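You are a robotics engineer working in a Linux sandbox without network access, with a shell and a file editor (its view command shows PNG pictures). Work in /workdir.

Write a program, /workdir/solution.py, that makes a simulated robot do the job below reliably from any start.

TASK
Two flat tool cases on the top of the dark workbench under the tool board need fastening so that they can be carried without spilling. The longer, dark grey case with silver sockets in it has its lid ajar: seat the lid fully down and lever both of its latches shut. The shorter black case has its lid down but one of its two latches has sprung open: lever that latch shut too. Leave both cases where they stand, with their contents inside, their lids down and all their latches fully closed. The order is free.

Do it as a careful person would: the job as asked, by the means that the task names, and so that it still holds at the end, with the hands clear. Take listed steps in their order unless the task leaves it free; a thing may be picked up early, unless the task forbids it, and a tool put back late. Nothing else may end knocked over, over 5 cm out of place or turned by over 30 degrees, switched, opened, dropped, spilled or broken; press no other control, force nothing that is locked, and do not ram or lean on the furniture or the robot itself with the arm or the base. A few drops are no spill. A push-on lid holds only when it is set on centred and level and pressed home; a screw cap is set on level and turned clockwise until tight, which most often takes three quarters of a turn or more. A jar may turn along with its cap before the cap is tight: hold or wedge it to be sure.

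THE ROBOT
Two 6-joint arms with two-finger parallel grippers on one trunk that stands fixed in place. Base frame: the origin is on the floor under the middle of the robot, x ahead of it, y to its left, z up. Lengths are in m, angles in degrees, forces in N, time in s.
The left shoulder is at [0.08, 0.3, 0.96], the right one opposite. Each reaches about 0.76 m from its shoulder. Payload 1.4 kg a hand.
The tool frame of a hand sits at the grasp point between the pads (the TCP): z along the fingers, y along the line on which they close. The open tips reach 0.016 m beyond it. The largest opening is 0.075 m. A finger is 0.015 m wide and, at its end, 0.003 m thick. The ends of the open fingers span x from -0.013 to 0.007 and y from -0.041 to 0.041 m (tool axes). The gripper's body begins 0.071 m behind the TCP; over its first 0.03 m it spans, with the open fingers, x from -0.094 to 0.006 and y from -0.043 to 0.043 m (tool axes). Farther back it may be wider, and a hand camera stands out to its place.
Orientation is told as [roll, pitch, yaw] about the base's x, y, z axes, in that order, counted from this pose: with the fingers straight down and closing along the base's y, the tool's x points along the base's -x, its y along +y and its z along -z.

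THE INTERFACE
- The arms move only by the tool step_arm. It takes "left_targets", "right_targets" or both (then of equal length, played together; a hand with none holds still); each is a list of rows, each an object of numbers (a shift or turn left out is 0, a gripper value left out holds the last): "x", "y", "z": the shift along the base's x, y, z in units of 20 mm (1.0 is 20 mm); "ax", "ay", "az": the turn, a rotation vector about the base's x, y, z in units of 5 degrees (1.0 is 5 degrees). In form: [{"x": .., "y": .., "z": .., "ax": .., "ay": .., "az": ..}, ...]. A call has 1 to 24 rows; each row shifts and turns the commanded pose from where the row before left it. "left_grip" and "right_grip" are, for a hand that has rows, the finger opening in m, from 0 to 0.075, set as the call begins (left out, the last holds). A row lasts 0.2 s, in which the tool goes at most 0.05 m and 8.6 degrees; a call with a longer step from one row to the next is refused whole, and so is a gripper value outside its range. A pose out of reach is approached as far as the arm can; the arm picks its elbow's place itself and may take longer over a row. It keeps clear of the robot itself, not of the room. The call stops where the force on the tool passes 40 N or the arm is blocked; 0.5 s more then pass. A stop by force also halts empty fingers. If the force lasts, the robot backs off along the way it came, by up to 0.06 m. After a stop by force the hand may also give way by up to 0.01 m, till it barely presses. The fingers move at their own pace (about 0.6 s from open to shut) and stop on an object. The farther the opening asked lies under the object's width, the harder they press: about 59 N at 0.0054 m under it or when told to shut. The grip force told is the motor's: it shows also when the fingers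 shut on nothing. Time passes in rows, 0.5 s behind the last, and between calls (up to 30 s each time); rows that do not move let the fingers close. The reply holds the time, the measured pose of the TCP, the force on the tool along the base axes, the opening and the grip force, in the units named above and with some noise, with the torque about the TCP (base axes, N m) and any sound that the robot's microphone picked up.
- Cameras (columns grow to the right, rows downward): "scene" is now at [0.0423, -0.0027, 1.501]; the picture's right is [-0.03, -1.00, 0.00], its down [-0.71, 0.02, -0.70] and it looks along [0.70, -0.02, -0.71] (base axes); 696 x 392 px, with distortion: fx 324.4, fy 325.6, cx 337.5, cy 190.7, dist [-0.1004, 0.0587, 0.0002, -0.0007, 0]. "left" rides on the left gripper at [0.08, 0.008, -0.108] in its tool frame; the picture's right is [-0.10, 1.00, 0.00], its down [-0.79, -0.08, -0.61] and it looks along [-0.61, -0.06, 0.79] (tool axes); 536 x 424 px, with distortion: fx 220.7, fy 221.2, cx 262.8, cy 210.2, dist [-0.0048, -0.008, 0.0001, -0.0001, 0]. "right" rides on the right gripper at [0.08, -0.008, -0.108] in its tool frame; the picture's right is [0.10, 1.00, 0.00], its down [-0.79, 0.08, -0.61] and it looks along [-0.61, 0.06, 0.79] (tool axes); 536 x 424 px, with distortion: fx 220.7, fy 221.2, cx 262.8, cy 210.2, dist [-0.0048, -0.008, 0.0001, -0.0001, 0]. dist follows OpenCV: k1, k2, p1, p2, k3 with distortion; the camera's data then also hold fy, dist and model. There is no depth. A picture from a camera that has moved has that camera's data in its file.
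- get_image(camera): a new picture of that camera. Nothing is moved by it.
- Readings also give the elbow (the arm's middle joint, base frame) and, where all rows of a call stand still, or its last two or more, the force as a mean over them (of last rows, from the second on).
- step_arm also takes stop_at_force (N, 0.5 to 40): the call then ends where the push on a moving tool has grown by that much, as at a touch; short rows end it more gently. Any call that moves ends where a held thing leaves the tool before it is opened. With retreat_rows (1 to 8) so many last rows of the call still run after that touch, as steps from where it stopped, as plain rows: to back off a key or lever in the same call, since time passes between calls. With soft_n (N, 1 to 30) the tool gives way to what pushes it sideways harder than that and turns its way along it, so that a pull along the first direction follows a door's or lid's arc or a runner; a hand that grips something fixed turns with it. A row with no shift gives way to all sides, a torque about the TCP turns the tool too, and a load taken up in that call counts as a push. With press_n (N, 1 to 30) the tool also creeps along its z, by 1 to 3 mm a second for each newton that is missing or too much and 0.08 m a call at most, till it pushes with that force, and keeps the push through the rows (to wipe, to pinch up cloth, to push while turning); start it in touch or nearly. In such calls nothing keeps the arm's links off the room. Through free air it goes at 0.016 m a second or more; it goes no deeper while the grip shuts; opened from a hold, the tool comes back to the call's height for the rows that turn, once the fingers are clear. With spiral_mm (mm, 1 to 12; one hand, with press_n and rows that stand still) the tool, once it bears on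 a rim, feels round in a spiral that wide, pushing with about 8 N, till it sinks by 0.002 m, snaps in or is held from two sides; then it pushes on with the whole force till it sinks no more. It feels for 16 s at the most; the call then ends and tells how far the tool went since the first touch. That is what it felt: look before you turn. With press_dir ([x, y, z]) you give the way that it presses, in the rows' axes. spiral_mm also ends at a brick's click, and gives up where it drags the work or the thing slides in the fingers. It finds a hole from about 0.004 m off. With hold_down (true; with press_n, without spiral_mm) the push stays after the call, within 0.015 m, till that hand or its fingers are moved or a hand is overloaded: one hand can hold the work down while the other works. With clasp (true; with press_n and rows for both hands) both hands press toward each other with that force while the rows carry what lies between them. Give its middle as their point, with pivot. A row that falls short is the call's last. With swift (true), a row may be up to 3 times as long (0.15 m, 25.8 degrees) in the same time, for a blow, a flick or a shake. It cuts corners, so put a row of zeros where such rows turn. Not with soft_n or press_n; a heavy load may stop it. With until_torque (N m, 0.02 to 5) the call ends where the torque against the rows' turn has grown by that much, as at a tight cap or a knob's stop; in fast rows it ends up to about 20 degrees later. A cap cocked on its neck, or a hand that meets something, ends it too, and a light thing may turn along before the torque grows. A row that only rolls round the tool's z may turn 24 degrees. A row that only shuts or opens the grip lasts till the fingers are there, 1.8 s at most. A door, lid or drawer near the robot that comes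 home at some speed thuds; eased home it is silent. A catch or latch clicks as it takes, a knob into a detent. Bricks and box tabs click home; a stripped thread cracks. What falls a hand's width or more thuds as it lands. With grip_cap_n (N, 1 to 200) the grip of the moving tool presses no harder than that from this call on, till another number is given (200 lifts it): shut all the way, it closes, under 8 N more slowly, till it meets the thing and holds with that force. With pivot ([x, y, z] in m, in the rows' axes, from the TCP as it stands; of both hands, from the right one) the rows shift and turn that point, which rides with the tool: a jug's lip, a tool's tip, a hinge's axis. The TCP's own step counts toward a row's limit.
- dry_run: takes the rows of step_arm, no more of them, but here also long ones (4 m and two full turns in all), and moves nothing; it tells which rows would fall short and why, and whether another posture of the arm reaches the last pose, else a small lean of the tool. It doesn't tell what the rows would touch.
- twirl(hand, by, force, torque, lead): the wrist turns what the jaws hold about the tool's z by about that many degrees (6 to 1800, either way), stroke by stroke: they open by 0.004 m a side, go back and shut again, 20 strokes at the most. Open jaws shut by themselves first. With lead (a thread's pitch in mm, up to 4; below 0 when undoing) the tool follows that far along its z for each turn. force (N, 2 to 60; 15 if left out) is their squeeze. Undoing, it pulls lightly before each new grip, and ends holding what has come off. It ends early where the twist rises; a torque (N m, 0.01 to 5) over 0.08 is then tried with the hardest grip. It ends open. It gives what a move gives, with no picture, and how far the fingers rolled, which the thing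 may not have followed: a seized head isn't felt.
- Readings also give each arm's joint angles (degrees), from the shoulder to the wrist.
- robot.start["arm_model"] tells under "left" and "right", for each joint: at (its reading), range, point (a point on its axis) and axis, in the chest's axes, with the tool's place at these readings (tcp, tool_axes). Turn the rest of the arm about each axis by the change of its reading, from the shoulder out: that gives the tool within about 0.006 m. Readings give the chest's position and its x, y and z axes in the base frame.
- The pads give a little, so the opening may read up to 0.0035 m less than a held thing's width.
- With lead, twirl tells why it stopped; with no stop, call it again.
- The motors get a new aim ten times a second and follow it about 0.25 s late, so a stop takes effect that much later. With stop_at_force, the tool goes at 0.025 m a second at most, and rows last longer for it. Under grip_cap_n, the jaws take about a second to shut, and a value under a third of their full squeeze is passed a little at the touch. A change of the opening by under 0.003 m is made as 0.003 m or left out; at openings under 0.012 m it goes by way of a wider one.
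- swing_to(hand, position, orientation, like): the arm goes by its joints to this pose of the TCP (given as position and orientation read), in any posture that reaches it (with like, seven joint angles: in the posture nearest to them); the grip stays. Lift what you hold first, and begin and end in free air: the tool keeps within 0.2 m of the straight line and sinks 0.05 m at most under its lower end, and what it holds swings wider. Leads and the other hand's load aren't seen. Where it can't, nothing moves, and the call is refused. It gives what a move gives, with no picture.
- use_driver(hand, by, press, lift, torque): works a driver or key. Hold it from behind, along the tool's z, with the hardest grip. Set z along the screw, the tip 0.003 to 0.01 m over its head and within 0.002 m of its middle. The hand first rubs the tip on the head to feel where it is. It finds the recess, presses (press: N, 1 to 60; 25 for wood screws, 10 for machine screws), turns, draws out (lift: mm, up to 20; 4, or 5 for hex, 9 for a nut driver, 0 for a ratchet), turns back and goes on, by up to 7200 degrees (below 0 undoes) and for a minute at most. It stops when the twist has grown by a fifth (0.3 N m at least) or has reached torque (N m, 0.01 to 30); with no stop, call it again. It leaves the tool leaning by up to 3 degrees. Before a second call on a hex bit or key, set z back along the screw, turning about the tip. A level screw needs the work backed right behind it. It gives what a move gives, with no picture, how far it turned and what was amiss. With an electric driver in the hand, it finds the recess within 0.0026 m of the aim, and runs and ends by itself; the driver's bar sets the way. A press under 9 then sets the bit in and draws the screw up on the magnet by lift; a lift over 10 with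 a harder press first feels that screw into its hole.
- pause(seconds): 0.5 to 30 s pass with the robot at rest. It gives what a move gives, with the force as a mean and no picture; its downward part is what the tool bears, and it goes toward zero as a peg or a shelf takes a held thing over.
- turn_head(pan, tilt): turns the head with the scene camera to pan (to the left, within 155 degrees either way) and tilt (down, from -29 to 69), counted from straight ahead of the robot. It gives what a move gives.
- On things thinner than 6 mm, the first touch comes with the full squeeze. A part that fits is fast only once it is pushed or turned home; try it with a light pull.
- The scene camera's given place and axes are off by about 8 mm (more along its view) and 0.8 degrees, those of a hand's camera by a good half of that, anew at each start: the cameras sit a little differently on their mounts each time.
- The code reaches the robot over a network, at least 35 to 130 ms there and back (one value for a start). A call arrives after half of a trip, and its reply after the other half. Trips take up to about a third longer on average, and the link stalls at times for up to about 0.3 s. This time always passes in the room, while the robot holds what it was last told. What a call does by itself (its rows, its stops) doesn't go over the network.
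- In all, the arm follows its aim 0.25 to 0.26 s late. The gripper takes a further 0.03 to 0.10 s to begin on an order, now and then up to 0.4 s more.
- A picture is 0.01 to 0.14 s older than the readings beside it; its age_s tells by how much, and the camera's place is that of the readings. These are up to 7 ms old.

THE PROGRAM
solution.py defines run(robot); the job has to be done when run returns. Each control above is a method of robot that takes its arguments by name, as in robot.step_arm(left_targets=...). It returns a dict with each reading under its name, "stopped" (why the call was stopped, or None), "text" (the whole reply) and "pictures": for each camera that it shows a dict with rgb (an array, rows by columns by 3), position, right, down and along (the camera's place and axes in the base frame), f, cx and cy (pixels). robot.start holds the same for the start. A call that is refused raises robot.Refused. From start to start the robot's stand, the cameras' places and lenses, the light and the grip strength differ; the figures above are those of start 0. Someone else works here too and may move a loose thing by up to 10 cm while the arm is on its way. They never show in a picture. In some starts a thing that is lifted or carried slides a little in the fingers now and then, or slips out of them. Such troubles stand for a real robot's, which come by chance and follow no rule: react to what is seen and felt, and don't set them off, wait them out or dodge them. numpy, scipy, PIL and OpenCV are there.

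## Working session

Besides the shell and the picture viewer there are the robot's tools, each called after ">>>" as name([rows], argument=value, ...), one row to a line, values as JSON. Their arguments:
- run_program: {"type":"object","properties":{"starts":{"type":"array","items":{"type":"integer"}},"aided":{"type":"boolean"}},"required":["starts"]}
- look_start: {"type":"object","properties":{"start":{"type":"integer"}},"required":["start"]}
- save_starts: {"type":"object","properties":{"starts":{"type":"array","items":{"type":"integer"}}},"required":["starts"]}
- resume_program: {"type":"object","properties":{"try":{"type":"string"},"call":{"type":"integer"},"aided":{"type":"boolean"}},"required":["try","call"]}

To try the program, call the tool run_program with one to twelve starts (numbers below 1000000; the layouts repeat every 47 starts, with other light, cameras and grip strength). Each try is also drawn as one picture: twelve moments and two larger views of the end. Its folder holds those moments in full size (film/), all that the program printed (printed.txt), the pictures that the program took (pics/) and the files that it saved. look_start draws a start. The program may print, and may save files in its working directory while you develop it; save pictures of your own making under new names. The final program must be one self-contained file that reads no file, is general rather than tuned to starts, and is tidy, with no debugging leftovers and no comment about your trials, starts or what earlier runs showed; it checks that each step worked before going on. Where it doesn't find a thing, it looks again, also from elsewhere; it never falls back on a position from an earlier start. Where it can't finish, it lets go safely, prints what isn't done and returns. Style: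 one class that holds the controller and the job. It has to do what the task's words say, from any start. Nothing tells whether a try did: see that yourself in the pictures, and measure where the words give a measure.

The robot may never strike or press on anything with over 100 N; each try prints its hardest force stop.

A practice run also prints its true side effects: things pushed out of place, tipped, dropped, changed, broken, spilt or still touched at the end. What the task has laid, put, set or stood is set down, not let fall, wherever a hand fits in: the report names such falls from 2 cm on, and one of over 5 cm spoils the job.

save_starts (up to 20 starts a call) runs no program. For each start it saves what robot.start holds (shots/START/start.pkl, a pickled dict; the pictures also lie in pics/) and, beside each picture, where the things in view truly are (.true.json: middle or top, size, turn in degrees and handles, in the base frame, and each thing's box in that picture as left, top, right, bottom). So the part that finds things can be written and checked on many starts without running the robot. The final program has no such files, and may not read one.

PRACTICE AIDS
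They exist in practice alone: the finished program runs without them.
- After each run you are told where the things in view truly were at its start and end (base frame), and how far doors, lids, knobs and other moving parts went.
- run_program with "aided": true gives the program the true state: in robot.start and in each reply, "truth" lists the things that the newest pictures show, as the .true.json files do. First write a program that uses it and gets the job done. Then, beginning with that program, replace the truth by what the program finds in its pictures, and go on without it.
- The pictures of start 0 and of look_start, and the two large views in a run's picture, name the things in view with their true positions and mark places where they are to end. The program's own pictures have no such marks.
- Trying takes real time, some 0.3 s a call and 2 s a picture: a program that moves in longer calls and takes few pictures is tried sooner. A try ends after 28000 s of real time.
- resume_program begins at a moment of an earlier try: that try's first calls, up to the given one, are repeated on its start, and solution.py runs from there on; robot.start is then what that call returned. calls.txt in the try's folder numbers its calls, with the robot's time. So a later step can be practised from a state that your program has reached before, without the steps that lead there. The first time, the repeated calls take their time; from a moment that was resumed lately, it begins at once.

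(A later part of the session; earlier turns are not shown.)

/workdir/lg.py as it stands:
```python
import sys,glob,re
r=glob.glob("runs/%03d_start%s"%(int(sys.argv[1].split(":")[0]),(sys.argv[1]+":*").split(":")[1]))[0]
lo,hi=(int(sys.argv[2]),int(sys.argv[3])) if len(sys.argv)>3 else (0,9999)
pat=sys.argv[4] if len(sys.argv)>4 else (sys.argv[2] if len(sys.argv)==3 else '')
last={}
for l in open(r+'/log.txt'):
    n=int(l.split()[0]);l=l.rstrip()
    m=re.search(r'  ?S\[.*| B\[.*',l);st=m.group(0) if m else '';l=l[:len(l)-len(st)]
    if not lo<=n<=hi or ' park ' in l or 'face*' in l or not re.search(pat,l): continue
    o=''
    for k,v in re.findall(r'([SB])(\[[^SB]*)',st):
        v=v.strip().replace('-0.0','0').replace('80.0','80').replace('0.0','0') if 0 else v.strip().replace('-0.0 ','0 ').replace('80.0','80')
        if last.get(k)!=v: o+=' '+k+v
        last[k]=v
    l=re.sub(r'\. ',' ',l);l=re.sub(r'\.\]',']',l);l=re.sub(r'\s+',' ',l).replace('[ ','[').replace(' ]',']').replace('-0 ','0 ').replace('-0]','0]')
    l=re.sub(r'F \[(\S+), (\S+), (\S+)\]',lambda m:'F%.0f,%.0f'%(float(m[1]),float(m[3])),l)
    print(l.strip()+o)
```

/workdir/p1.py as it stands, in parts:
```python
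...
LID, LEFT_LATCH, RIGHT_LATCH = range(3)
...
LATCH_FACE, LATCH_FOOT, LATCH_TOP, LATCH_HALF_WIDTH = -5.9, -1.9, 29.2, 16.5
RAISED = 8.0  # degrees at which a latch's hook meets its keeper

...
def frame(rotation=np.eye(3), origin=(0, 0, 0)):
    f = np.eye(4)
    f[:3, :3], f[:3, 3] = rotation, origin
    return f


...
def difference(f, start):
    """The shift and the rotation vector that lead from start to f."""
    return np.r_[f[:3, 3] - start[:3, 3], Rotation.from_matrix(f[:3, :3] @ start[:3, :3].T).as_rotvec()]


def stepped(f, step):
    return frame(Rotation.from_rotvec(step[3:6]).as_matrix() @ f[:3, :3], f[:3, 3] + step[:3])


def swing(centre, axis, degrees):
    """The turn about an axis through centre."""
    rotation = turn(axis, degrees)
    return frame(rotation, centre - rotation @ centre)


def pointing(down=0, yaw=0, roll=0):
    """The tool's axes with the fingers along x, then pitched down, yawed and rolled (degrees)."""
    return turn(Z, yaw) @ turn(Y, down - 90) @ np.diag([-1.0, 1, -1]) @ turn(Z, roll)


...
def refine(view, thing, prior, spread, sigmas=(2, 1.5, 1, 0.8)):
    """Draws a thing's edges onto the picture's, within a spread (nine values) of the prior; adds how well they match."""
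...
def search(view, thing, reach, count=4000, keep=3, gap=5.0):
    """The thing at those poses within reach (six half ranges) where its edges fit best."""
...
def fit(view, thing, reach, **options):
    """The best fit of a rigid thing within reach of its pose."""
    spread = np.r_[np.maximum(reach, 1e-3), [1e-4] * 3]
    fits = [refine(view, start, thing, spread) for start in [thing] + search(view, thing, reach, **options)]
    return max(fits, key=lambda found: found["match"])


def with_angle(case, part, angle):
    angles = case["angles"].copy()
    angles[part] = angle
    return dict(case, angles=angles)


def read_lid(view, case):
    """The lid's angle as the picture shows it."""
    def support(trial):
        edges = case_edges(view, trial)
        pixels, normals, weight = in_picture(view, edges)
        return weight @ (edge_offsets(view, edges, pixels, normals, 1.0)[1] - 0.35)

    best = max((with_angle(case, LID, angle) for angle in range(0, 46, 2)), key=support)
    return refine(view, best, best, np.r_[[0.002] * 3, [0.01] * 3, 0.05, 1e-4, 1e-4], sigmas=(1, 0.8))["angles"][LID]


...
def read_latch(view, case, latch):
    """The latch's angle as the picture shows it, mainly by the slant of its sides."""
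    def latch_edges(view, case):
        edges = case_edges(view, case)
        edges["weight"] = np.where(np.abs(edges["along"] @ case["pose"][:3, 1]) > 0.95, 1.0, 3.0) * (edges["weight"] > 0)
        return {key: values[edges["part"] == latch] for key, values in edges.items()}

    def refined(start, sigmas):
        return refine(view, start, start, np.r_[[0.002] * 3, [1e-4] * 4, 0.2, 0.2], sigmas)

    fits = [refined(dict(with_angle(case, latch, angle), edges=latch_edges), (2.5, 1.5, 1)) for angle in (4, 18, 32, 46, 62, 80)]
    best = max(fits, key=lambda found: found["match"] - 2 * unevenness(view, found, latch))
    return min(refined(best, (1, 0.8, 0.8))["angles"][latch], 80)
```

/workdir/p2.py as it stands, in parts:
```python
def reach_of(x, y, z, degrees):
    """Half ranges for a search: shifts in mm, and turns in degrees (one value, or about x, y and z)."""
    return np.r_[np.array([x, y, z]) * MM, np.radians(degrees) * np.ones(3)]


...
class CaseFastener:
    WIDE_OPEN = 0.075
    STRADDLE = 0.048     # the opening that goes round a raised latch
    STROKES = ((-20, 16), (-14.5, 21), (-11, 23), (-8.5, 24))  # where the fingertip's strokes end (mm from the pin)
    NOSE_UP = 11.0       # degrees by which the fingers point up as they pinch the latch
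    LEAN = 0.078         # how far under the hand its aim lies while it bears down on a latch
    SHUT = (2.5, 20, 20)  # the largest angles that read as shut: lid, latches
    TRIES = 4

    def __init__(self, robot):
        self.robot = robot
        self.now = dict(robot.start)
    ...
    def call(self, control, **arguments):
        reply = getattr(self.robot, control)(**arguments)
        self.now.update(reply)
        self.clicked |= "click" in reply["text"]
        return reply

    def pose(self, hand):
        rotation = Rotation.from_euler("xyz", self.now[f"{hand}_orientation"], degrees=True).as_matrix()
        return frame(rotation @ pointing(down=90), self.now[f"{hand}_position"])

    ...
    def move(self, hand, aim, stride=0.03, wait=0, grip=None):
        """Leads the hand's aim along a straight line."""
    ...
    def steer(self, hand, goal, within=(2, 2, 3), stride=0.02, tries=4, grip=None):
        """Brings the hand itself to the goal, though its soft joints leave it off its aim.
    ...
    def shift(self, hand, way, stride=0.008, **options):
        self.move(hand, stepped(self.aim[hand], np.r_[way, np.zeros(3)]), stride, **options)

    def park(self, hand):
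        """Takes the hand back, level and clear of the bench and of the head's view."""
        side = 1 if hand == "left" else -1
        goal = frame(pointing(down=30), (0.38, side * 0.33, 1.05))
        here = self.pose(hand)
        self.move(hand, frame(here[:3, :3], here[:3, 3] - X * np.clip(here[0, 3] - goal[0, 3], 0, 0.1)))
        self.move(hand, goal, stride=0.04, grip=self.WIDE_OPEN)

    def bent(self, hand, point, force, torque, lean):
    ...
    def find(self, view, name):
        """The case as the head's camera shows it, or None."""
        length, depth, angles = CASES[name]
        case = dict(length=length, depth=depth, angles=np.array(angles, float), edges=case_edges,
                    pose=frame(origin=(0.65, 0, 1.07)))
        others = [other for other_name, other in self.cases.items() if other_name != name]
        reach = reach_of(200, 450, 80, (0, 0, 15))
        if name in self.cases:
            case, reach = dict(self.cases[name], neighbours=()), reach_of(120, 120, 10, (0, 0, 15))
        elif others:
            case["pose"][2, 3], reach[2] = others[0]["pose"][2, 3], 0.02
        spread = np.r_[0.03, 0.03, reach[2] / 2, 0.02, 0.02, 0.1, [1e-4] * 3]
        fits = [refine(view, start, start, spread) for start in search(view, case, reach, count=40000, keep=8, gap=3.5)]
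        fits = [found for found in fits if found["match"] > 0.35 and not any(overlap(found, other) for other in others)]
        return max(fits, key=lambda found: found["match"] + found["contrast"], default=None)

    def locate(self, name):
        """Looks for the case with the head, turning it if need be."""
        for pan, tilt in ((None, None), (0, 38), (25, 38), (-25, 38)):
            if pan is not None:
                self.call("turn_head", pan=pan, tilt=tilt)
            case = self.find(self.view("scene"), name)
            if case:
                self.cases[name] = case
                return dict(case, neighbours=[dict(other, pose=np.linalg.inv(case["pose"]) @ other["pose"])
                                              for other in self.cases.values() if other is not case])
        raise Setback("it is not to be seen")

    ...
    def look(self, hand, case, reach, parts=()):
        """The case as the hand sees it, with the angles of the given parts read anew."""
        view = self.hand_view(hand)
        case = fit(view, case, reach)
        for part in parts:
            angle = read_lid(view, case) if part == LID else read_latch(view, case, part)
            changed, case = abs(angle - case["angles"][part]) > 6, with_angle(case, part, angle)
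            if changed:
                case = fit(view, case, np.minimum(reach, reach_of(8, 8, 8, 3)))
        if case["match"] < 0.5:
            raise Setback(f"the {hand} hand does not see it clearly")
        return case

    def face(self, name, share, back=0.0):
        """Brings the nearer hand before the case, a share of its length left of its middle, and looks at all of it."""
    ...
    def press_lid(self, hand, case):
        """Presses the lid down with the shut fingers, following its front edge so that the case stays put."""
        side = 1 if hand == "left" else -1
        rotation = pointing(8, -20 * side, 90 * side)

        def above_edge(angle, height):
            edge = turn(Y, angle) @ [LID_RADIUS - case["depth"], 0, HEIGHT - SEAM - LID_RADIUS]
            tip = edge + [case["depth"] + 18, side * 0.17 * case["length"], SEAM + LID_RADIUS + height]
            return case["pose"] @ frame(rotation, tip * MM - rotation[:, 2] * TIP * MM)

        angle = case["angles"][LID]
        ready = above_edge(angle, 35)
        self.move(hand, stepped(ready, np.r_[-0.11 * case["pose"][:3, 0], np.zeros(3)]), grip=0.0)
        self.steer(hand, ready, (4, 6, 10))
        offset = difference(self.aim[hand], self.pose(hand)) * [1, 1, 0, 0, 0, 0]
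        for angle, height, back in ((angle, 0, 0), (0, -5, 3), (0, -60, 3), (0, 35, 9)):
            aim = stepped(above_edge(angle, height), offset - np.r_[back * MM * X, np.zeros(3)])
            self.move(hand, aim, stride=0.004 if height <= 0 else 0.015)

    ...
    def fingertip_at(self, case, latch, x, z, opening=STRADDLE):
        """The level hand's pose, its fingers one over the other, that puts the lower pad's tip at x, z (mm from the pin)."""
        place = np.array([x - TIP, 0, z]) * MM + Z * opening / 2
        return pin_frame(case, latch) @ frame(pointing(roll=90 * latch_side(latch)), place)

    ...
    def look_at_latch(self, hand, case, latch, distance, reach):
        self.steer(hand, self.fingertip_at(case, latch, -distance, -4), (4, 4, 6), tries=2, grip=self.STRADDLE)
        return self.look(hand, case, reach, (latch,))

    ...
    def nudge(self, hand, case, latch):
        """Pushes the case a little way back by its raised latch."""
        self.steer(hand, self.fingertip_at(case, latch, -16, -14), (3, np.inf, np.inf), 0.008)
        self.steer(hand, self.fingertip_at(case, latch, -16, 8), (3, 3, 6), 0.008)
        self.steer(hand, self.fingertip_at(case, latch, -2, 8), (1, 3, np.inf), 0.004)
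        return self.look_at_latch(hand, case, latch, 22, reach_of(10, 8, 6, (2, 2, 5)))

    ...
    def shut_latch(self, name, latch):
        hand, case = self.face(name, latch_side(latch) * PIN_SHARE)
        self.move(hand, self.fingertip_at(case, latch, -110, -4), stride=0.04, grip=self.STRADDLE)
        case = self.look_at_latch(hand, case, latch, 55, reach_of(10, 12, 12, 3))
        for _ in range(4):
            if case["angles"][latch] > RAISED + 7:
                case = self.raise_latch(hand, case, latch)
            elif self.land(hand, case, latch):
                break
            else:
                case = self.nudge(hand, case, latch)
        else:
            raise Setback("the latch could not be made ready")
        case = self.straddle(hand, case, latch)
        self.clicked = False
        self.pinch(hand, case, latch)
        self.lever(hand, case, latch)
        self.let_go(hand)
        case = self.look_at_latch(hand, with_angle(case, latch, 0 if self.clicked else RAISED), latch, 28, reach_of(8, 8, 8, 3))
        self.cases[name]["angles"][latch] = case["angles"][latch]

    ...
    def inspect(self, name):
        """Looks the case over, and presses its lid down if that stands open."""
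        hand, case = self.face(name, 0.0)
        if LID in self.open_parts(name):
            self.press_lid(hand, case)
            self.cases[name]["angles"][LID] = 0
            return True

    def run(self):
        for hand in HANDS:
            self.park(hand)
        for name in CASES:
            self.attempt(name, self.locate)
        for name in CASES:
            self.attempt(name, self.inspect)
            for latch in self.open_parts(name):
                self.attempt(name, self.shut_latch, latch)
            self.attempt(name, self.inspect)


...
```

```bash
cd /workdir; python lg.py 30:1 | grep -v -E "SCENE" | cut -c1-150
```

```text
9 LOOK face match 0.59 moved [5.7 7.1 -11.6 -0.5 2.7 1.5] angles [29.7 61.3 68] S[29.7 80 80]0 0 t0 B[0 80 0.0]0 0 t2
10 press_lid l [569.4 152.2 1186] p-11 e [-3 0 2] [0 0 0] F0,0 T0.11 w0.0
11 press_lid* l [681.2 154.2 1178.1] p-11 e [-3 0 2] [-1 0 0] F-9,-4 T-0.02 w0.0
12 press_lid l [682.2 152.9 1155.7] p-9 e [-1 -1 12] [-1 -2 0] F4,4 T0.02 w0.0 S[28.9 80 80]0 0 t0
13 press_lid l [664.1 154.7 1115] p-8 e [2 1 14] [-1 -2 0] F5,3 T0.13 w0.0 heard: thud S[0 80 80]2 1 t0
14 press_lid l [661.3 155.6 1119.5] p1 e [3 2 74] [-3 -11 0] F-0,-1 T-0.12 w0.0 stopped in row 14 (left hand): the arm was blocked (hand on something 
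15 let_go l [661.2 155.6 1118.4] p1 e [0 0 -1] [0 0 0] F-0,1 T-0.12 w0.0
16 let_go l [659.1 155.9 1137.4] p4 e [-2 0 18] [-1 -3 0] F-1,-1 T-0.06 w42.5
17 let_go* l [639.4 162.9 1131.3] p3 e [2 -1 12] [0 -2 0] F6,0 T-0.06 w42.5
22 LOOK face FAILED
23 let_go r [481.2 -2 1146.1] p-5 e [-1 0 3] [0 0 0] F-2,-4 T-0.05 w75.0
24 let_go* r [460 1.5 1142.6] p-6 e [3 3 -1] [0 1 0] F3,2 T-0.01 w75.0
29 LOOK face FAILED
30 let_go l [477.1 187.7 1143.7] p-5 e [0 -2 -3] [0 0 -1] F-0,0 T0.01 w74.7
31 let_go* l [454.8 188.1 1146.6] p-5 e [3 -3 0] [0 -1 -1] F3,2 T-0.10 w74.7
36 LOOK face FAILED
37 let_go r [480.1 -2.6 1144.6] p-7 e [-1 -1 4] [0 0 0] F-2,-3 T-0.02 w75.0
38 let_go* r [457.9 0.9 1141.5] p-7 e [2 3 1] [0 0 0] F4,2 T0.00 w75.0
43 LOOK face FAILED
44 let_go l [475.5 91.8 1142.9] p-6 e [0 -2 -2] [0 0 -1] F1,2 T0.08 w74.7
45 let_go* l [453.1 93.5 1137.5] p-6 e [3 -1 -7] [0 0 -1] F2,1 T-0.02 w74.7
51 LOOK face match 0.69 moved [21 2.6 -20.3 0.2 -1.6 3.9] angles [0.2 72 2.5]
56 LOOK face match 0.67 moved [20.6 0.8 -20.7 -0.4 -0.8 4.6] angles [0.2 72.9 -1.9]
57 shut_latch r [-110.3 0.6 1.8] p1 e [0 1 6] [0 0 0] F-1,3 T0.11 w48.0
58 look_at_latch* r [-56.4 -2.7 -4.1] p1 e [-2 -2 6] [0 0 1] F-5,1 T-0.05 w48.0
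59 LOOK look_at_latch match 0.70 moved [4.6 1.2 3.4 0.7 0.7 -0.4] angles [0.2 80 -1.9] tip [-61.6 -4.1 -9.1]
60 raise_latch* r [-39.9 2.7 -8.6] p0 e [-4 0 5] [0 0 1] F-7,-1 T-0.09 w75.0
61 raise_latch* r [-19.5 0 -9.4] p0 e [-3 0 4] [0 0 0] F-6,-0 T-0.09 w75.0
62 raise_latch r [-19.6 -0.6 12.6] p0 e [-3 0 1] [0 0 1] F-3,-1 T0.01 w24.5 B[0 46.6 0.0]-1 0 t2
63 raise_latch r [-19.3 -0.5 15.5] p-1 e [-3 0 0] [0 1 1] F-2,1 T0.06 w17.4 B[0 44.2 0.0]-1 -1 t2
64 raise_latch* r [-14.9 1.1 0.7] p1 e [-4 1 4] [0 0 1] F-4,-1 T-0.01 w75.0
65 raise_latch r [-14.9 0.9 17.6] p0 e [-3 1 1] [0 1 1] F-5,-0 T0.03 w35.0 B[0 31.5 0.0]-1 -1 t2
66 raise_latch r [-14.4 0.7 19.3] p0 e [-3 1 -1] [0 1 1] F-4,1 T0.05 w27.9 B[0 29.0 0.0]0 -1 t2
67 raise_latch* r [-10.6 0.3 4.1] p1 e [-3 1 4] [0 0 0] F-4,0 T-0.04 w75.0
68 raise_latch r [-10.9 0.5 20] p0 e [-3 1 1] [0 1 0] F-3,0 T0.03 w36.9 B[0 22.5 0.0]1 -1 t2
69 raise_latch r [-11 0.6 23.3] p0 e [-3 1 1] [0 0 0] F-2,1 T0.06 w31.0 B[0 20.4 0.0]1 -1 t2
70 raise_latch* r [-9.5 -0.6 1.2] p0 e [-4 1 2] [0 0 1] F-3,1 T0.04 w75.0
71 raise_latch* r [-8.2 -0.5 0.3] p0 e [-3 0 2] [0 0 1] F-4,-0 T0.01 w75.0
72 raise_latch r [-7.5 -0.5 21.4] p0 e [-3 0 0] [0 0 1] F-3,-0 T0.04 w28.2 B[0 17.0 0.0]3 -1 t2
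73 raise_latch r [-7.5 -0.6 23.3] p0 e [-3 0 -1] [0 1 1] F-4,-0 T0.04 w23.2 B[0 16.4 0.0]3 -1 t2
74 look_at_latch* r [-18.3 -1.9 -10.6] p0 e [1 -1 -7] [0 1 1] F3,0 T0.08 w48.0
75 look_at_latch* r [-20.1 0.5 -6.1] p0 e [3 0 -8] [0 1 1] F4,-1 T0.09 w48.0
76 LOOK look_at_latch match 0.61 moved [3.7 1.4 3 -0.5 -1.5 -1] angles [0.2 12.8 -1.9] tip [-24.9 -1.3 -7.7]
77 land* r [-11.9 0.5 8.6] p2 e [-2 0 1] [0 0 1] F-8,-0 T-0.10 w48.0
78 land* r [-9 -0.9 3] p2 e [-2 -1 3] [0 0 0] F1,0 T0.14 w48.0
79 land* r [-8.3 -0.1 -1.6] p1 e [-2 -1 2] [0 0 0] F-5,1 T0.01 w48.0
80 land* r [-6.8 1.4 -19.1] p2 e [0 1 10] [0 0 0] F1,2 T0.09 w48.0
81 nudge* r [-12.4 2 -22.1] p3 e [3 1 7] [1 -1 1] F6,0 T0.03 w48.0 B[0 26.5 0.0]3 -1 t2
82 nudge* r [-14.6 2.4 -23.9] p2 e [4 1 5] [1 -1 1] F4,0 T0.08 w48.4 B[0 30.8 0.0]3 -1 t2
83 nudge* r [-19.9 -1.6 -5.4] p0 e [1 0 -8] [0 1 1] F-2,-4 T-0.08 w48.0 B[0 30.9 0.0]3 -1 t2
84 nudge* r [-17.1 -1.5 4.2] p1 e [1 -1 -9] [0 1 0] F0,-3 T-0.09 w48.0
85 nudge* r [-6.1 4.5 13.6] p2 e [-4 3 0] [0 0 1] F-5,-1 T-0.05 w48.0 B[0 29.5 0.0]10 -5 t2
86 nudge* r [-4.7 4.7 13.7] p2 e [-6 7 0] [0 0 2] F-5,-1 T-0.07 w48.0 B[0 29.5 0.0]12 -6 t2
87 nudge* r [-3.2 2.5 13.6] p2 e [-6 8 0] [0 0 2] F-5,-1 T-0.02 w48.0 B[0 29.3 0.0]14 -6 t3
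88 nudge* r [-2.2 0.8 13.6] p2 e [-7 8 0] [0 0 2] F-3,-1 T0.00 w48.0 B[0 29.0 0.0]15 -6 t3
89 look_at_latch* r [-14.9 -7.5 -11.4] p1 e [1 2 -7] [0 1 1] F6,-0 T0.15 w48.0
90 look_at_latch* r [-19.8 -4.6 -2.2] p2 e [2 -2 -3] [0 1 0] F6,-1 T-0.03 w48.0
91 LOOK look_at_latch FAILED
92 let_go r [-19.4 -4.7 -3.7] p1 e [0 0 -1] [0 0 0] F3,0 T0.04 w48.0
93 let_go* r [-43.8 -4.8 -5.1] p1 e [1 0 -3] [0 1 1] F5,0 T0.07 w48.0
98 LOOK face match 0.66 moved [23.7 2.3 -19 -1.3 -2.7 1.2] angles [-0.2 24.3 11.1]
```

```bash
cd /workdir; python - <<'E'
s=open('p1.py').read()
s=s.replace('''    return min(refined(best, (1, 0.8, 0.8))["angles"][latch], 80)''','''    angle = refined(best, (1, 0.8, 0.8))["angles"][latch]
    return angle if angle < 55 else OPEN''')
s=s.replace('''RAISED = 8.0  # degrees at which a latch's hook meets its keeper''','''RAISED, OPEN = 8.0, 80.0  # degrees: where a latch's hook meets its keeper, and where it hangs open''')
s=s.replace('''def read_lid(''','''def lid_states(case):
    """The case with its lid as it may stand: down, or as last seen."""
    return [case] + ([with_angle(case, LID, 0)] if case["angles"][LID] > 5 else [])


def read_lid(''')
open('p1.py','w').write(s)
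s=open('p2.py').read()
s=s.replace("STRADDLE = 0.048 ","STRADDLE = 0.056 ")
s=s.replace("((-20, 16), (-14.5, 21), (-11, 23), (-8.5, 24))","((-20, 16), (-14, 21), (-10.5, 23), (-7.5, 24))")
s=s.replace('''        fits = [refine(view, start, start, spread) for start in search(view, case, reach, count=40000, keep=8, gap=3.5)]
''','''        fits = [refine(view, start, start, spread)
                for state in lid_states(case) for start in search(view, state, reach, count=40000, keep=8, gap=3.5)]
''')
s=s.replace('''                self.cases[name] = case
                return dict(case,''','''                case = self.cases[name] = dict(case, angles=self.cases.get(name, case)["angles"])
                return dict(case,''')
s=s.replace('''        case = fit(view, case, reach)
        for part''','''        case = max((fit(view, state, reach) for state in lid_states(case)), key=lambda found: found["match"])
        for part''')
s=s.replace("(0, -60, 3), (0, 35, 9)","(0, -35, 3), (0, 35, 9)")
s=s.replace("-distance, -4), (4, 4, 6), tries=2","-distance, -7), (5, 5, 10), tries=2")
s=s.replace("self.fingertip_at(case, latch, -110, -4)","self.fingertip_at(case, latch, -110, -9)")
s=s.replace("return self.look_at_latch(hand, case, latch, 22, reach_of(10, 8, 6, (2, 2, 5)))","return self.look_at_latch(hand, case, latch, 22, reach_of(12, 10, 6, (2, 2, 8)))")
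s=s.replace('''        here = self.pose(hand)
        tilt = self.NOSE_UP - np.degrees(np.arcsin(here[:3, 2] @ pin[:3, 2]))
        self.move(hand, swing(tip, pin[:3, 1], -tilt) @ here, stride=0.006)
''','''        tilt = self.NOSE_UP - np.degrees(np.arcsin(self.pose(hand)[:3, 2] @ pin[:3, 2]))
        here = self.pose(hand)
        goal = swing(tip, pin[:3, 1], -tilt) @ here
        self.move(hand, stepped(self.aim[hand], difference(goal, here)), stride=0.006)
''')
s=s.replace('''            self.cases[name]["angles"][LID] = 0
            return True
''','''            self.park(hand)
            self.face(name, 0.0)
''')
open('p2.py','w').write(s)
E
cat p1.py p2.py dev.py > solution.py; python -c "import solution"
```

```text
(no output)
```

>>> run_program(starts=[1], aided=true)

```text
start 1: the program ran to its end; ended at 258 s after 176 calls; force stops 0; side effects: none; picture: runs/031_start1/film.png
truly, at the start (base frame, m): bit case left latch middle [0.614, -0.08, 1.087], turned to 80.0 degrees (shut 0.0, open 80.0); socket set case lid middle [0.696, 0.1, 1.136], turned to 29.7 degrees (shut 0.0, open 105.0); socket set case left latch middle [0.62, 0.196, 1.087], turned to 80.0 degrees (shut 0.0, open 80.0); socket set case right latch middle [0.62, 0.004, 1.087], turned to 80.0 degrees (shut 0.0, open 80.0); bit case right latch middle [0.626, -0.22, 1.105], turned to 0.0 degrees (shut 0.0, open 80.0); quarter-inch socket middle [0.664, 0.205, 1.092], turned -90.0 degrees; quarter-inch socket middle [0.664, 0.175, 1.092], turned -90.0 degrees; quarter-inch socket middle [0.664, 0.145, 1.092], turned -90.0 degrees; bit case middle [0.672, -0.15, 1.091], turned -90.0 degrees; quarter-inch socket middle [0.664, 0.115, 1.092], turned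 -90.0 degrees; bit case lid middle [0.673, -0.15, 1.116], turned to -0.0 degrees (shut 0.0, open 105.0); quarter-inch socket middle [0.664, 0.085, 1.092], turned -90.0 degrees; socket set case middle [0.682, 0.1, 1.089], turned -90.0 degrees; quarter-inch socket middle [0.664, 0.055, 1.092], turned -90.0 degrees; glove tub middle [0.75, 0.257, 0.665], turned -90.0 degrees
truly, at the end (base frame, m): bit case left latch middle [0.636, -0.07, 1.103], turned to 15.4 degrees (shut 0.0, open 80.0); socket set case lid middle [0.695, 0.101, 1.115], turned to -0.0 degrees (shut 0.0, open 105.0); socket set case left latch middle [0.637, 0.196, 1.104], turned to 13.6 degrees (shut 0.0, open 80.0); socket set case right latch middle [0.641, 0.004, 1.104], turned to 13.0 degrees (shut 0.0, open 80.0); bit case right latch middle [0.621, -0.21, 1.105], turned to 0.0 degrees (shut 0.0, open 80.0); bit case middle [0.675, -0.147, 1.091], turned -98.0 degrees; bit case lid middle [0.677, -0.147, 1.116], turned to -0.0 degrees (shut 0.0, open 105.0); socket set case middle [0.692, 0.101, 1.089], turned -89.0 degrees; patch kit case right latch middle [0.768, 0.465, 1.1], turned to 0.0 degrees (shut 0.0, open 80.0); patch kit case left latch middle [0.758, 0.539, 1.1], turned to 0.0 degrees (shut 0.0, open 80.0); bench mat middle [0.81, -0.393, 1.076], turned -89.0 degrees
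truly, parts that move: bit case left latch turns from 0 (shut) to 80 (open) degrees: 80 at the start, 15.4 to 80 on the way, 15.4 at the end; socket set case lid turns from 0 (shut) to 105 (open) degrees: 29.7 at the start, -0 to 29.7 on the way, -0 at the end; socket set case left latch turns from 0 (shut) to 80 (open) degrees: 80 at the start, 12.2 to 80 on the way, 13.6 at the end; socket set case right latch turns from 0 (shut) to 80 (open) degrees: 80 at the start, 8.2 to 80 on the way, 13 at the end; bit case right latch turns from 0 (shut) to 80 (open) degrees: 0 at the start, 0 to 0 on the way, 0 at the end; bit case lid turns from 0 (shut) to 105 (open) degrees: -0 at the start, -0 to -0 on the way, -0 at the end; patch kit case right latch turns from 0 (shut) to 80 (open) degrees: 0 at the start, 0 to 0 on the way, 0 at the end; patch kit case left latch turns from 0 (shut) to 80 (open) degrees: 0 at the start, 0 to 0 on the way, 0 at the end
socket case: the left arm was stopped: stopped in row 9 (left hand): the arm was blocked; the commanded pose is now the measured one
socket case: the right arm was stopped: stopped in row 9 (right hand): the arm was blocked; the commanded pose is now the measured one
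bit case: the fingers did not get round the latch
```

```bash
cd /workdir; python lg.py 31:1 | grep -v -E "SCENE|raise_latch\*|look_at_latch\* |shut_latch [lr]" | cut -c1-150
```

```text
9 LOOK face match 0.69 moved [6.6 6 -11.6 -0.7 2.1 1.6] angles [29.6 80 80] S[29.7 80 80]0 0 t0 B[0 80 0.0]0 0 t2
10 press_lid l [568.4 150.9 1183.2] p-10 e [-3 0 0] [-1 0 0] F-7,-6 T-0.07 w0.0
11 press_lid* l [680.8 153.7 1179.2] p-10 e [-4 0 1] [-1 0 0] F-10,-4 T-0.04 w0.0
12 press_lid l [682.7 151.7 1156.4] p-8 e [-1 -1 13] [-1 -2 0] F4,4 T0.06 w0.0 S[29.5 80 80]0 0 t0
13 press_lid l [665.4 153.5 1115.2] p-7 e [3 1 15] [-1 -3 0] F-0,2 T0.12 w0.0 heard: thud S[0 80 80]3 1 t0
14 press_lid l [662.3 153.6 1114.2] p-4 e [1 1 44] [-2 -6 0] F2,4 T0.14 w0.0
15 press_lid l [660.1 153.9 1129.3] p-11 e [2 1 -11] [1 1 0] F-1,-4 T-0.12 w0.0
21 LOOK face match 0.64 moved [12.5 10.4 -16.6 -0.3 1.6 0.8] angles [0.1 80 80]
26 LOOK face match 0.69 moved [11.4 6.4 -17.4 -0.7 2.6 2.2] angles [0.2 80 80]
29 LOOK look_at_latch match 0.69 moved [3.7 1.7 4.3 0.2 0 -0.5] angles [0.2 80 80] tip [-63.6 -1 -14.7]
35 raise_latch l [-19.1 -0.4 12.6] p-3 e [0 -2 -7] [0 1 0] F2,-0 T0.06 w25.4 S[0 44.3 80]3 1 t0
36 raise_latch l [-18.9 -0.3 15.2] p-4 e [0 -2 -8] [0 1 0] F-0,-2 T0.08 w18.3 S[0 37.8 80]4 1 t0
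40 raise_latch l [-14.1 0.2 20] p-2 e [-3 -1 1] [0 -1 0] F-2,-0 T0.01 w35.0 S[0 24.5 80]4 2 t0
42 raise_latch l [-10.2 0.2 22.6] p-3 e [-3 -1 -3] [0 0 0] F-3,-1 T0.02 w18.9 S[0 17.2 80]5 2 t0
44 raise_latch l [-8 -0.3 23.3] p-3 e [-3 -1 -2] [0 0 0] F-3,-0 T0.02 w29.5 S[0 12.2 80]6 2 t0
47 LOOK look_at_latch match 0.59 moved [2.7 -3.3 2.9 -0.6 -0.8 -0.3] angles [0.2 10.8 80] tip [-23.6 3.3 -6.5]
48 land* l [-14.1 -0.1 5.5] p-1 e [-4 -1 0] [0 0 0] F-7,-1 T-0.05 w56.4
49 land* l [-9 -1.6 0] p-2 e [-4 -2 0] [0 0 0] F-4,-0 T0.04 w56.4
50 land* l [-8.2 -0.3 -1] p-2 e [-4 -2 0] [0 0 0] F-7,-1 T-0.06 w56.4
51 land* l [-5 -1.3 -9.4] p1 e [-2 -3 19] [-1 -3 0] F-1,4 T0.07 w56.1
52 straddle* l [1.6 -1.9 -8.1] p1 e [-4 -3 20] [-1 -3 0] F-9,2 T0.03 w56.1
53 straddle* l [3 -2 -7.3] p1 e [-5 -4 21] [-1 -3 0] F-6,2 T-0.02 w56.1
54 LOOK straddle match 0.61 moved [1.2 1.9 0.1 0.1 0.3 -0.4] angles [0.2 10.8 80] tip [1.2 -4 -7.6]
55 pinch l [3.2 -4.4 -5.7] p9 e [-3 -4 22] [-1 -4 0] F0,4 T0.09 w56.1
56 pinch l [2.5 -4.1 -3] p8 e [-1 -4 14] [-1 -3 0] F2,3 T0.05 w32.5 S[0 12.3 80]6 2 t0
57 lever l [1.3 -6.2 -2.5] p8 e [0 -4 75] [-4 -14 -1] F2,1 T-0.33 w32.2 stopped in row 9 (left hand): the arm was blocked; the commanded pose is now t
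58 let_go l [1.3 -6.2 -2.5] p8 e [0 0 0] [0 0 0] F-0,-1 T-0.13 w32.2 S[0 13.6 80]6 2 t0
59 let_go l [1.9 -6.1 -5.2] p8 e [0 0 3] [0 0 0] F1,-0 T-0.13 w43.1
60 let_go* l [-18.9 -5.6 -15.3] p7 e [4 0 -6] [1 1 0] F6,-1 T0.03 w43.1
65 LOOK face match 0.70 moved [10.2 3.3 -13.9 -0.6 1.3 0.6] angles [0.1 8.7 80]
68 LOOK look_at_latch match 0.77 moved [6.4 -2.9 5 0 0.4 0.6] angles [0.1 8.7 80] tip [-65.2 6.2 -14]
71 raise_latch r [-19.6 2.7 12.4] p-3 e [-4 2 1] [0 0 0] F-4,-1 T-0.05 w26.4 S[0 13.6 44.9]6 2 t0
72 raise_latch r [-19.2 2.6 15.3] p-3 e [-4 2 0] [0 0 0] F-4,-1 T-0.01 w19.2 S[0 13.6 37.8]6 2 t0
74 raise_latch r [-14.3 -0.2 19.9] p-2 e [-4 2 2] [0 0 0] F-4,0 T-0.06 w32.2 S[0 13.6 26.7]6 3 t0
76 raise_latch r [-10.1 -0.4 21.2] p-2 e [-4 1 3] [0 0 -1] F-4,-0 T-0.02 w32.2 S[0 13.6 19.3]7 4 t0
78 raise_latch r [-7.3 -0.1 22.3] p-2 e [-3 1 2] [0 0 0] F-4,0 T0.06 w30.1 S[0 13.6 14.1]7 6 t0
81 LOOK look_at_latch match 0.61 moved [0.1 0.7 2.5 0.2 0.3 0.2] angles [0.1 8.7 13.6] tip [-22 -1.2 -7.8]
82 land* r [-14 1.4 11.8] p-1 e [-5 1 5] [0 -1 0] F-7,-2 T-0.08 w56.1
83 land* r [-8.4 0 -0.4] p-2 e [-4 1 3] [0 -1 -1] F-4,-1 T-0.01 w56.1
84 land* r [-7.2 -1.1 -20.8] p-2 e [-4 0 8] [0 -1 0] F1,2 T0.05 w56.1
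85 nudge* r [-10.8 -0.8 -33.9] p-3 e [1 1 -5] [0 0 0] F4,-0 T0.01 w56.1 S[0 13.6 14.7]7 6 t0
86 nudge* r [-14.4 -0.3 -40.4] p-3 e [1 2 -11] [-1 1 0] F5,0 T0.01 w56.1
87 nudge* r [-15.2 0.8 3.8] p-2 e [2 2 -15] [-1 1 0] F5,-1 T0.01 w56.1
88 nudge* r [-9.4 -1.9 23.7] p-1 e [-6 0 4] [1 -1 -1] F-6,-2 T-0.05 w56.1
89 nudge* r [-4.3 -1 25.7] p-1 e [-6 -1 6] [1 -1 -1] F-8,-1 T-0.02 w56.1 S[0 13.6 8.2]7 8 t0
90 nudge* r [-2.4 -0.6 25.4] p-1 e [-6 -2 6] [1 -1 -1] F-12,-2 T-0.08 w56.1 S[0 13.6 8.2]8 10 t0
93 LOOK look_at_latch match 0.60 moved [0.8 -1 0.5 0.2 0.1 1.5] angles [0.1 8.7 5.8] tip [-25.2 2.1 -2.9]
94 land* r [-13.6 1.2 10.3] p-1 e [-6 -1 5] [1 -1 -1] F-11,-3 T-0.08 w56.1
95 land* r [-9.6 1.5 2.1] p-2 e [-6 0 6] [1 -1 0] F-5,-3 T-0.07 w56.1
96 land* r [-9 1 -1.3] p-2 e [-7 1 5] [0 -1 0] F-7,-1 T-0.03 w56.1
97 land* r [-6.2 0.7 -11.9] p-1 e [-5 0 17] [1 -2 0] F0,3 T0.04 w56.1
98 straddle* r [-0.9 3.2 -10.8] p-1 e [-9 3 18] [1 -2 0] F-8,1 T0.05 w56.1
99 straddle* r [3.1 4.5 -9.7] p-1 e [-8 4 18] [1 -2 0] F-8,-0 T0.01 w56.1
100 LOOK straddle match 0.61 moved [3.9 -2.1 -1.4 -0.3 0 -0.1] angles [0.1 8.7 5.8] tip [-0.6 6.6 -8.9]
101 straddle* r [2.9 6.8 -8.2] p-1 e [-9 4 19] [1 -2 0] F-6,0 T0.07 w56.1
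102 LOOK straddle match 0.60 moved [0.2 -0.3 0.1 0 0 0.1] angles [0.1 8.7 5.8] tip [2.7 7.1 -8.3]
103 pinch r [4.8 8.2 -4.5] p8 e [-7 5 23] [2 -2 0] F-5,3 T0.15 w56.1
104 pinch r [4.6 7.8 -2.7] p8 e [-5 5 13] [1 -2 0] F0,2 T-0.03 w32.5 S[0 13.6 9.2]8 10 t0
105 lever r [2.5 8.5 -2.2] p7 e [-4 3 76] [8 -11 2] F0,0 T0.03 w31.6 stopped in row 9 (right hand): the arm was blocked; the commanded pose is now the
106 let_go r [2.5 8.5 -2.2] p7 e [0 0 0] [0 0 0] F-1,0 T-0.02 w31.6
107 let_go r [3 8.6 -3.7] p8 e [0 0 4] [0 0 0] F0,-1 T-0.06 w42.5 S[0 13.6 13.0]8 12 t0
108 let_go* r [-17.5 7.9 -17.8] p6 e [4 0 -9] [-1 1 0] F6,-1 T0.06 w42.5
113 LOOK face match 0.75 moved [12.9 8.2 -15.7 -0.5 -1.3 1.7] angles [-0.1 6.6 8.2]
118 LOOK face match 0.66 moved [20.2 1.8 -21.9 0.2 0 3.9] angles [0.1 80 6.2]
123 LOOK face match 0.73 moved [20.3 2.5 -17.8 0.2 0.5 3.5] angles [0.4 80 -2.2]
126 LOOK look_at_latch match 0.68 moved [4.6 0.8 1.8 0.5 0.2 -0.5] angles [0.4 80 -2.2] tip [-63.6 -3.6 -11.7]
132 raise_latch r [-20.1 -0.4 13.5] p-1 e [-1 1 -4] [-1 0 0] F0,0 T0.08 w18.6 B[0 46.8 0.0]-1 0 t2
133 raise_latch r [-20 -0.6 15.7] p-1 e [0 1 -4] [-1 0 0] F1,1 T0.08 w13.6 B[0 44.0 0.0]-1 -1 t2
137 raise_latch r [-12.7 -0.4 17.5] p-1 e [-2 1 -5] [-1 0 0] F-3,-0 T0.04 w25.4 B[0 27.6 0.0]0 -1 t2
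138 raise_latch r [-12.6 -0.4 20.9] p-1 e [-2 1 -5] [-1 0 0] F-2,0 T0.06 w18.3 B[0 24.5 0.0]0 -1 t2
140 raise_latch r [-11.1 -0.2 23] p0 e [-3 1 -5] [-1 0 1] F-4,0 T0.03 w27.0 B[0 21.0 0.0]1 -1 t2
142 raise_latch r [-7.7 0.4 23.2] p0 e [-3 1 -3] [-1 0 0] F-4,0 T0.01 w33.2 B[0 17.2 0.0]4 -1 t2
144 LOOK look_at_latch match 0.65 moved [3.9 1.3 2.9 -0.4 -1.4 -1.2] angles [0.4 12.7 -2.2] tip [-23.6 -4.6 -17]
145 land* r [-9.7 -0.3 7.7] p2 e [-1 -2 -2] [0 0 0] F-8,1 T0.11 w56.1
146 land* r [-8.8 -0.1 2.6] p2 e [-2 -2 0] [0 -1 0] F-2,1 T0.03 w56.1
147 land* r [-8.6 0.1 0.4] p2 e [-2 -2 0] [0 -1 0] F-3,0 T0.03 w56.1
148 land* r [-7.1 -0.3 -24.4] p2 e [0 -2 5] [0 -1 0] F-3,2 T0.10 w56.1
149 nudge* r [-14.2 0.4 -30.1] p2 e [2 -2 -1] [0 -1 0] F5,-1 T0.11 w56.1 B[0 27.6 0.0]4 -1 t2
150 nudge* r [-16.8 0.1 -5] p0 e [2 -1 -14] [-1 0 0] F-4,-4 T-0.13 w56.1 B[0 27.7 0.0]4 -1 t2
151 nudge* r [-17.8 -0.4 5.6] p1 e [1 -1 -14] [-1 1 0] F-1,-0 T0.10 w56.1
152 nudge* r [-6.9 4.4 17.1] p2 e [-5 3 -2] [-1 0 1] F-5,-1 T-0.08 w56.1 B[0 25.4 0.0]11 -5 t2
153 nudge* r [-2.7 4 18.9] p2 e [-5 6 0] [-1 -1 1] F-9,-1 T-0.08 w56.1 B[0 16.7 0.0]12 -6 t2
154 nudge* r [-2.1 2.5 19.2] p2 e [-6 7 0] [-1 -1 1] F-4,-1 T-0.02 w56.1 B[0 15.4 0.0]13 -6 t3
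157 LOOK look_at_latch match 0.67 moved [1.2 6.5 0.5 -0.2 0.4 -5.8] angles [0.4 8.8 -2.2] tip [-26 -11.3 -11.6]
158 land* r [-13.3 -2.8 9.4] p2 e [-2 -3 1] [0 -1 0] F-5,-0 T-0.09 w56.1
159 land* r [-9.3 -0.1 0.7] p1 e [-2 -3 1] [0 -1 0] F-8,-1 T-0.01 w56.1
160 land* r [-8.4 0.5 0.7] p1 e [-2 -2 2] [0 -1 0] F-4,-1 T-0.03 w56.1
161 land* r [-7 2.1 -7.8] p3 e [-1 -1 21] [1 -3 0] F-1,3 T0.08 w56.1
162 straddle* r [0.6 3.5 -6.5] p4 e [-4 -1 22] [1 -4 0] F-8,2 T0.12 w55.8
163 straddle* r [3 4.7 -5.7] p4 e [-4 0 23] [2 -4 0] F-8,1 T0.03 w56.1
164 LOOK straddle match 0.57 moved [3.6 -3.2 1.3 -0.5 -0.3 0.1] angles [0.4 8.8 -2.2] tip [-0.6 7.5 -6.2]
165 straddle* r [1.7 8.7 -5.5] p4 e [-6 1 23] [2 -4 0] F-8,2 T0.06 w55.8
166 straddle* r [2.7 9.2 -5.3] p4 e [-6 2 23] [2 -4 0] F-6,2 T0.05 w55.8
167 LOOK straddle match 0.55 moved [-0.5 -0.3 -0.1 0 0.1 0.1] angles [0.4 8.8 -2.2] tip [3.3 9.5 -5.2]
168 let_go r [3.4 9.5 -2.5] p5 e [0 0 3] [0 -1 0] F0,0 T-0.04 w56.1
169 let_go* r [-17.7 9.2 -10.9] p4 e [4 -1 -6] [0 0 0] F4,-1 T-0.04 w56.1
174 LOOK face match 0.70 moved [21.6 2.2 -18.7 -0.9 -0.6 2.2] angles [-0.1 6.9 9.8]
```

```bash
cd /workdir; cat > e1.py <<'E'


def run(robot):
    c = CaseFastener(robot); h = 'right'; c.park(h)
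    top = frame(pointing(14, 0, 90), (0.60, -0.40, 1.11))
    c.move(h, stepped(top, np.r_[-.1, 0, 0, 0, 0, 0]), grip=0.0); c.steer(h, top)
    def st(): return 'lag %.0f rot %.1f Fz %.1f z %.0f' % ((c.pose(h)[2, 3] - c.aim[h][2, 3]) * 1000, np.degrees(np.linalg.norm(difference(c.aim[h], c.pose(h))[3:])), c.now[h + '_contact_force'][2], c.pose(h)[2, 3] * 1000)
    def touch():
        c.move(h, top); c.shift(h, -Z * 0.05)
    for name, per_call, stride, wait in (('10/call', .01, .0051, 0), ('25/call', .025, .0126, 0), ('one 4mm', .092, .00401, 0), ('one 8mm', .16, .00801, 0), ('one 20mm', .16, .0201, 0)):
        touch(); out = [st()]
        try:
            for i in range(int(round(.16 / per_call))):
                c.shift(h, -Z * per_call, stride, wait=wait); out.append(st())
        except Setback as s: out.append(str(s)[26:70])
        print(name, out[0], '...', out[-3:])
    touch()
    for i in range(3):
        r = c.call('step_arm', right_targets=[{'x': 0.0}] * 20, press_n=12, press_dir=[0, 0, -1])
        print('press', c.now[h + '_contact_force'], c.now[h + '_orientation'], r['stopped'], [l for l in r['text'].split('\n') if not l.startswith(('left', 'right', 'time', 'chest', 'head'))])
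    c.aim[h] = c.pose(h); c.shift(h, Z * .1); c.park(h)
E
cat p1.py p2.py e1.py > solution.py
```

```text
(no output)
```

>>> run_program(starts=[0], aided=true)

```text
start 0: the program ran to its end; ended at 88 s after 45 calls; force stops 1, the hardest at 40 N; side effects: none; picture: runs/032_start0/film.png
truly, at the start (base frame, m): bit case left latch middle [0.564, -0.13, 1.087], turned to 80.0 degrees (shut 0.0, open 80.0); socket set case lid middle [0.646, 0.05, 1.136], turned to 29.7 degrees (shut 0.0, open 105.0); socket set case left latch middle [0.57, 0.146, 1.087], turned to 80.0 degrees (shut 0.0, open 80.0); socket set case right latch middle [0.57, -0.046, 1.087], turned to 80.0 degrees (shut 0.0, open 80.0); bit case right latch middle [0.576, -0.27, 1.105], turned to 0.0 degrees (shut 0.0, open 80.0); bit case middle [0.622, -0.2, 1.091], turned -90.0 degrees; quarter-inch socket middle [0.614, 0.155, 1.092], turned -90.0 degrees; bit case lid middle [0.623, -0.2, 1.116], turned to -0.0 degrees (shut 0.0, open 105.0); quarter-inch socket middle [0.614, 0.125, 1.092], turned -90.0 degrees; quarter-inch socket middle [0.614, 0.095, 1.092], turned -90.0 degrees; quarter-inch socket middle [0.614, 0.065, 1.092], turned -90.0 degrees; glove tub middle [0.7, 0.207, 0.665], turned -90.0 degrees; socket set case middle [0.632, 0.05, 1.089], turned -90.0 degrees; quarter-inch socket middle [0.614, 0.035, 1.092], turned -90.0 degrees; patch kit case right latch middle [0.718, 0.415, 1.1], turned to 0.0 degrees (shut 0.0, open 80.0); pannier bag middle [0.78, 0.387, 0.764], turned -90.0 degrees
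truly, at the end (base frame, m): bit case left latch middle [0.564, -0.13, 1.087], turned to 80.0 degrees (shut 0.0, open 80.0); socket set case lid middle [0.646, 0.05, 1.136], turned to 29.7 degrees (shut 0.0, open 105.0); socket set case left latch middle [0.57, 0.146, 1.087], turned to 80.0 degrees (shut 0.0, open 80.0); socket set case right latch middle [0.57, -0.046, 1.087], turned to 80.0 degrees (shut 0.0, open 80.0); bit case right latch middle [0.576, -0.27, 1.105], turned to 0.0 degrees (shut 0.0, open 80.0); bit case middle [0.622, -0.2, 1.091], turned -90.0 degrees; quarter-inch socket middle [0.614, 0.155, 1.092], turned -90.0 degrees; bit case lid middle [0.623, -0.2, 1.116], turned to -0.0 degrees (shut 0.0, open 105.0); quarter-inch socket middle [0.614, 0.125, 1.092], turned -90.0 degrees; quarter-inch socket middle [0.614, 0.095, 1.092], turned -90.0 degrees; quarter-inch socket middle [0.614, 0.065, 1.092], turned -90.0 degrees; glove tub middle [0.7, 0.207, 0.665], turned -90.0 degrees; socket set case middle [0.632, 0.05, 1.089], turned -90.0 degrees; quarter-inch socket middle [0.614, 0.035, 1.092], turned -90.0 degrees; patch kit case right latch middle [0.718, 0.415, 1.1], turned to 0.0 degrees (shut 0.0, open 80.0); pannier bag middle [0.78, 0.387, 0.764], turned -90.0 degrees
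truly, parts that move: bit case left latch turns from 0 (shut) to 80 (open) degrees: 80 at the start, 80 to 80 on the way, 80 at the end; socket set case lid turns from 0 (shut) to 105 (open) degrees: 29.7 at the start, 29.7 to 29.7 on the way, 29.7 at the end; socket set case left latch turns from 0 (shut) to 80 (open) degrees: 80 at the start, 80 to 80 on the way, 80 at the end; socket set case right latch turns from 0 (shut) to 80 (open) degrees: 80 at the start, 80 to 80 on the way, 80 at the end; bit case right latch turns from 0 (shut) to 80 (open) degrees: 0 at the start, 0 to 0 on the way, 0 at the end; bit case lid turns from 0 (shut) to 105 (open) degrees: -0 at the start, -0 to -0 on the way, -0 at the end; patch kit case right latch turns from 0 (shut) to 80 (open) degrees: 0 at the start, 0 to 0 on the way, 0 at the end
10/call lag 27 rot 3.8 Fz 5.7 z 1088 ... ['lag 140 rot 24.1 Fz 15.5 z 1090', 'lag 151 rot 26.1 Fz 16.4 z 1091', ' stopped in row 2 (right hand): the arm was ']
25/call lag 28 rot 3.3 Fz 5.0 z 1088 ... ['lag 106 rot 16.7 Fz 13.8 z 1091', 'lag 132 rot 21.5 Fz 15.2 z 1092', ' stopped in row 2 (right hand): the arm was ']
one 4mm lag 28 rot 3.6 Fz 7.1 z 1088 ... ['lag 28 rot 3.6 Fz 7.1 z 1088', 'lag 124 rot 20.0 Fz 15.8 z 1092', ' stopped in row 23 (right hand): the arm was']
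one 8mm lag 27 rot 2.2 Fz 7.0 z 1087 ... ['lag 27 rot 2.2 Fz 7.0 z 1087', ' stopped in row 20 (right hand): the force o']
one 20mm lag 29 rot 4.0 Fz 6.9 z 1089 ... ['lag 29 rot 4.0 Fz 6.9 z 1089', ' stopped in row 8 (right hand): the arm was ']
press [-9.2, -0.1, 10.9] [85.0, -2.4, -89.7] None ['stops so far: 5, the hardest at 40 N']
press [-11.4, 0.6, 11.8] [87.7, -2.8, -89.2] None ['stops so far: 5, the hardest at 40 N']
press [-13.0, 0.5, 14.6] [89.1, -3.0, -89.0] None ['stops so far: 5, the hardest at 40 N']
```

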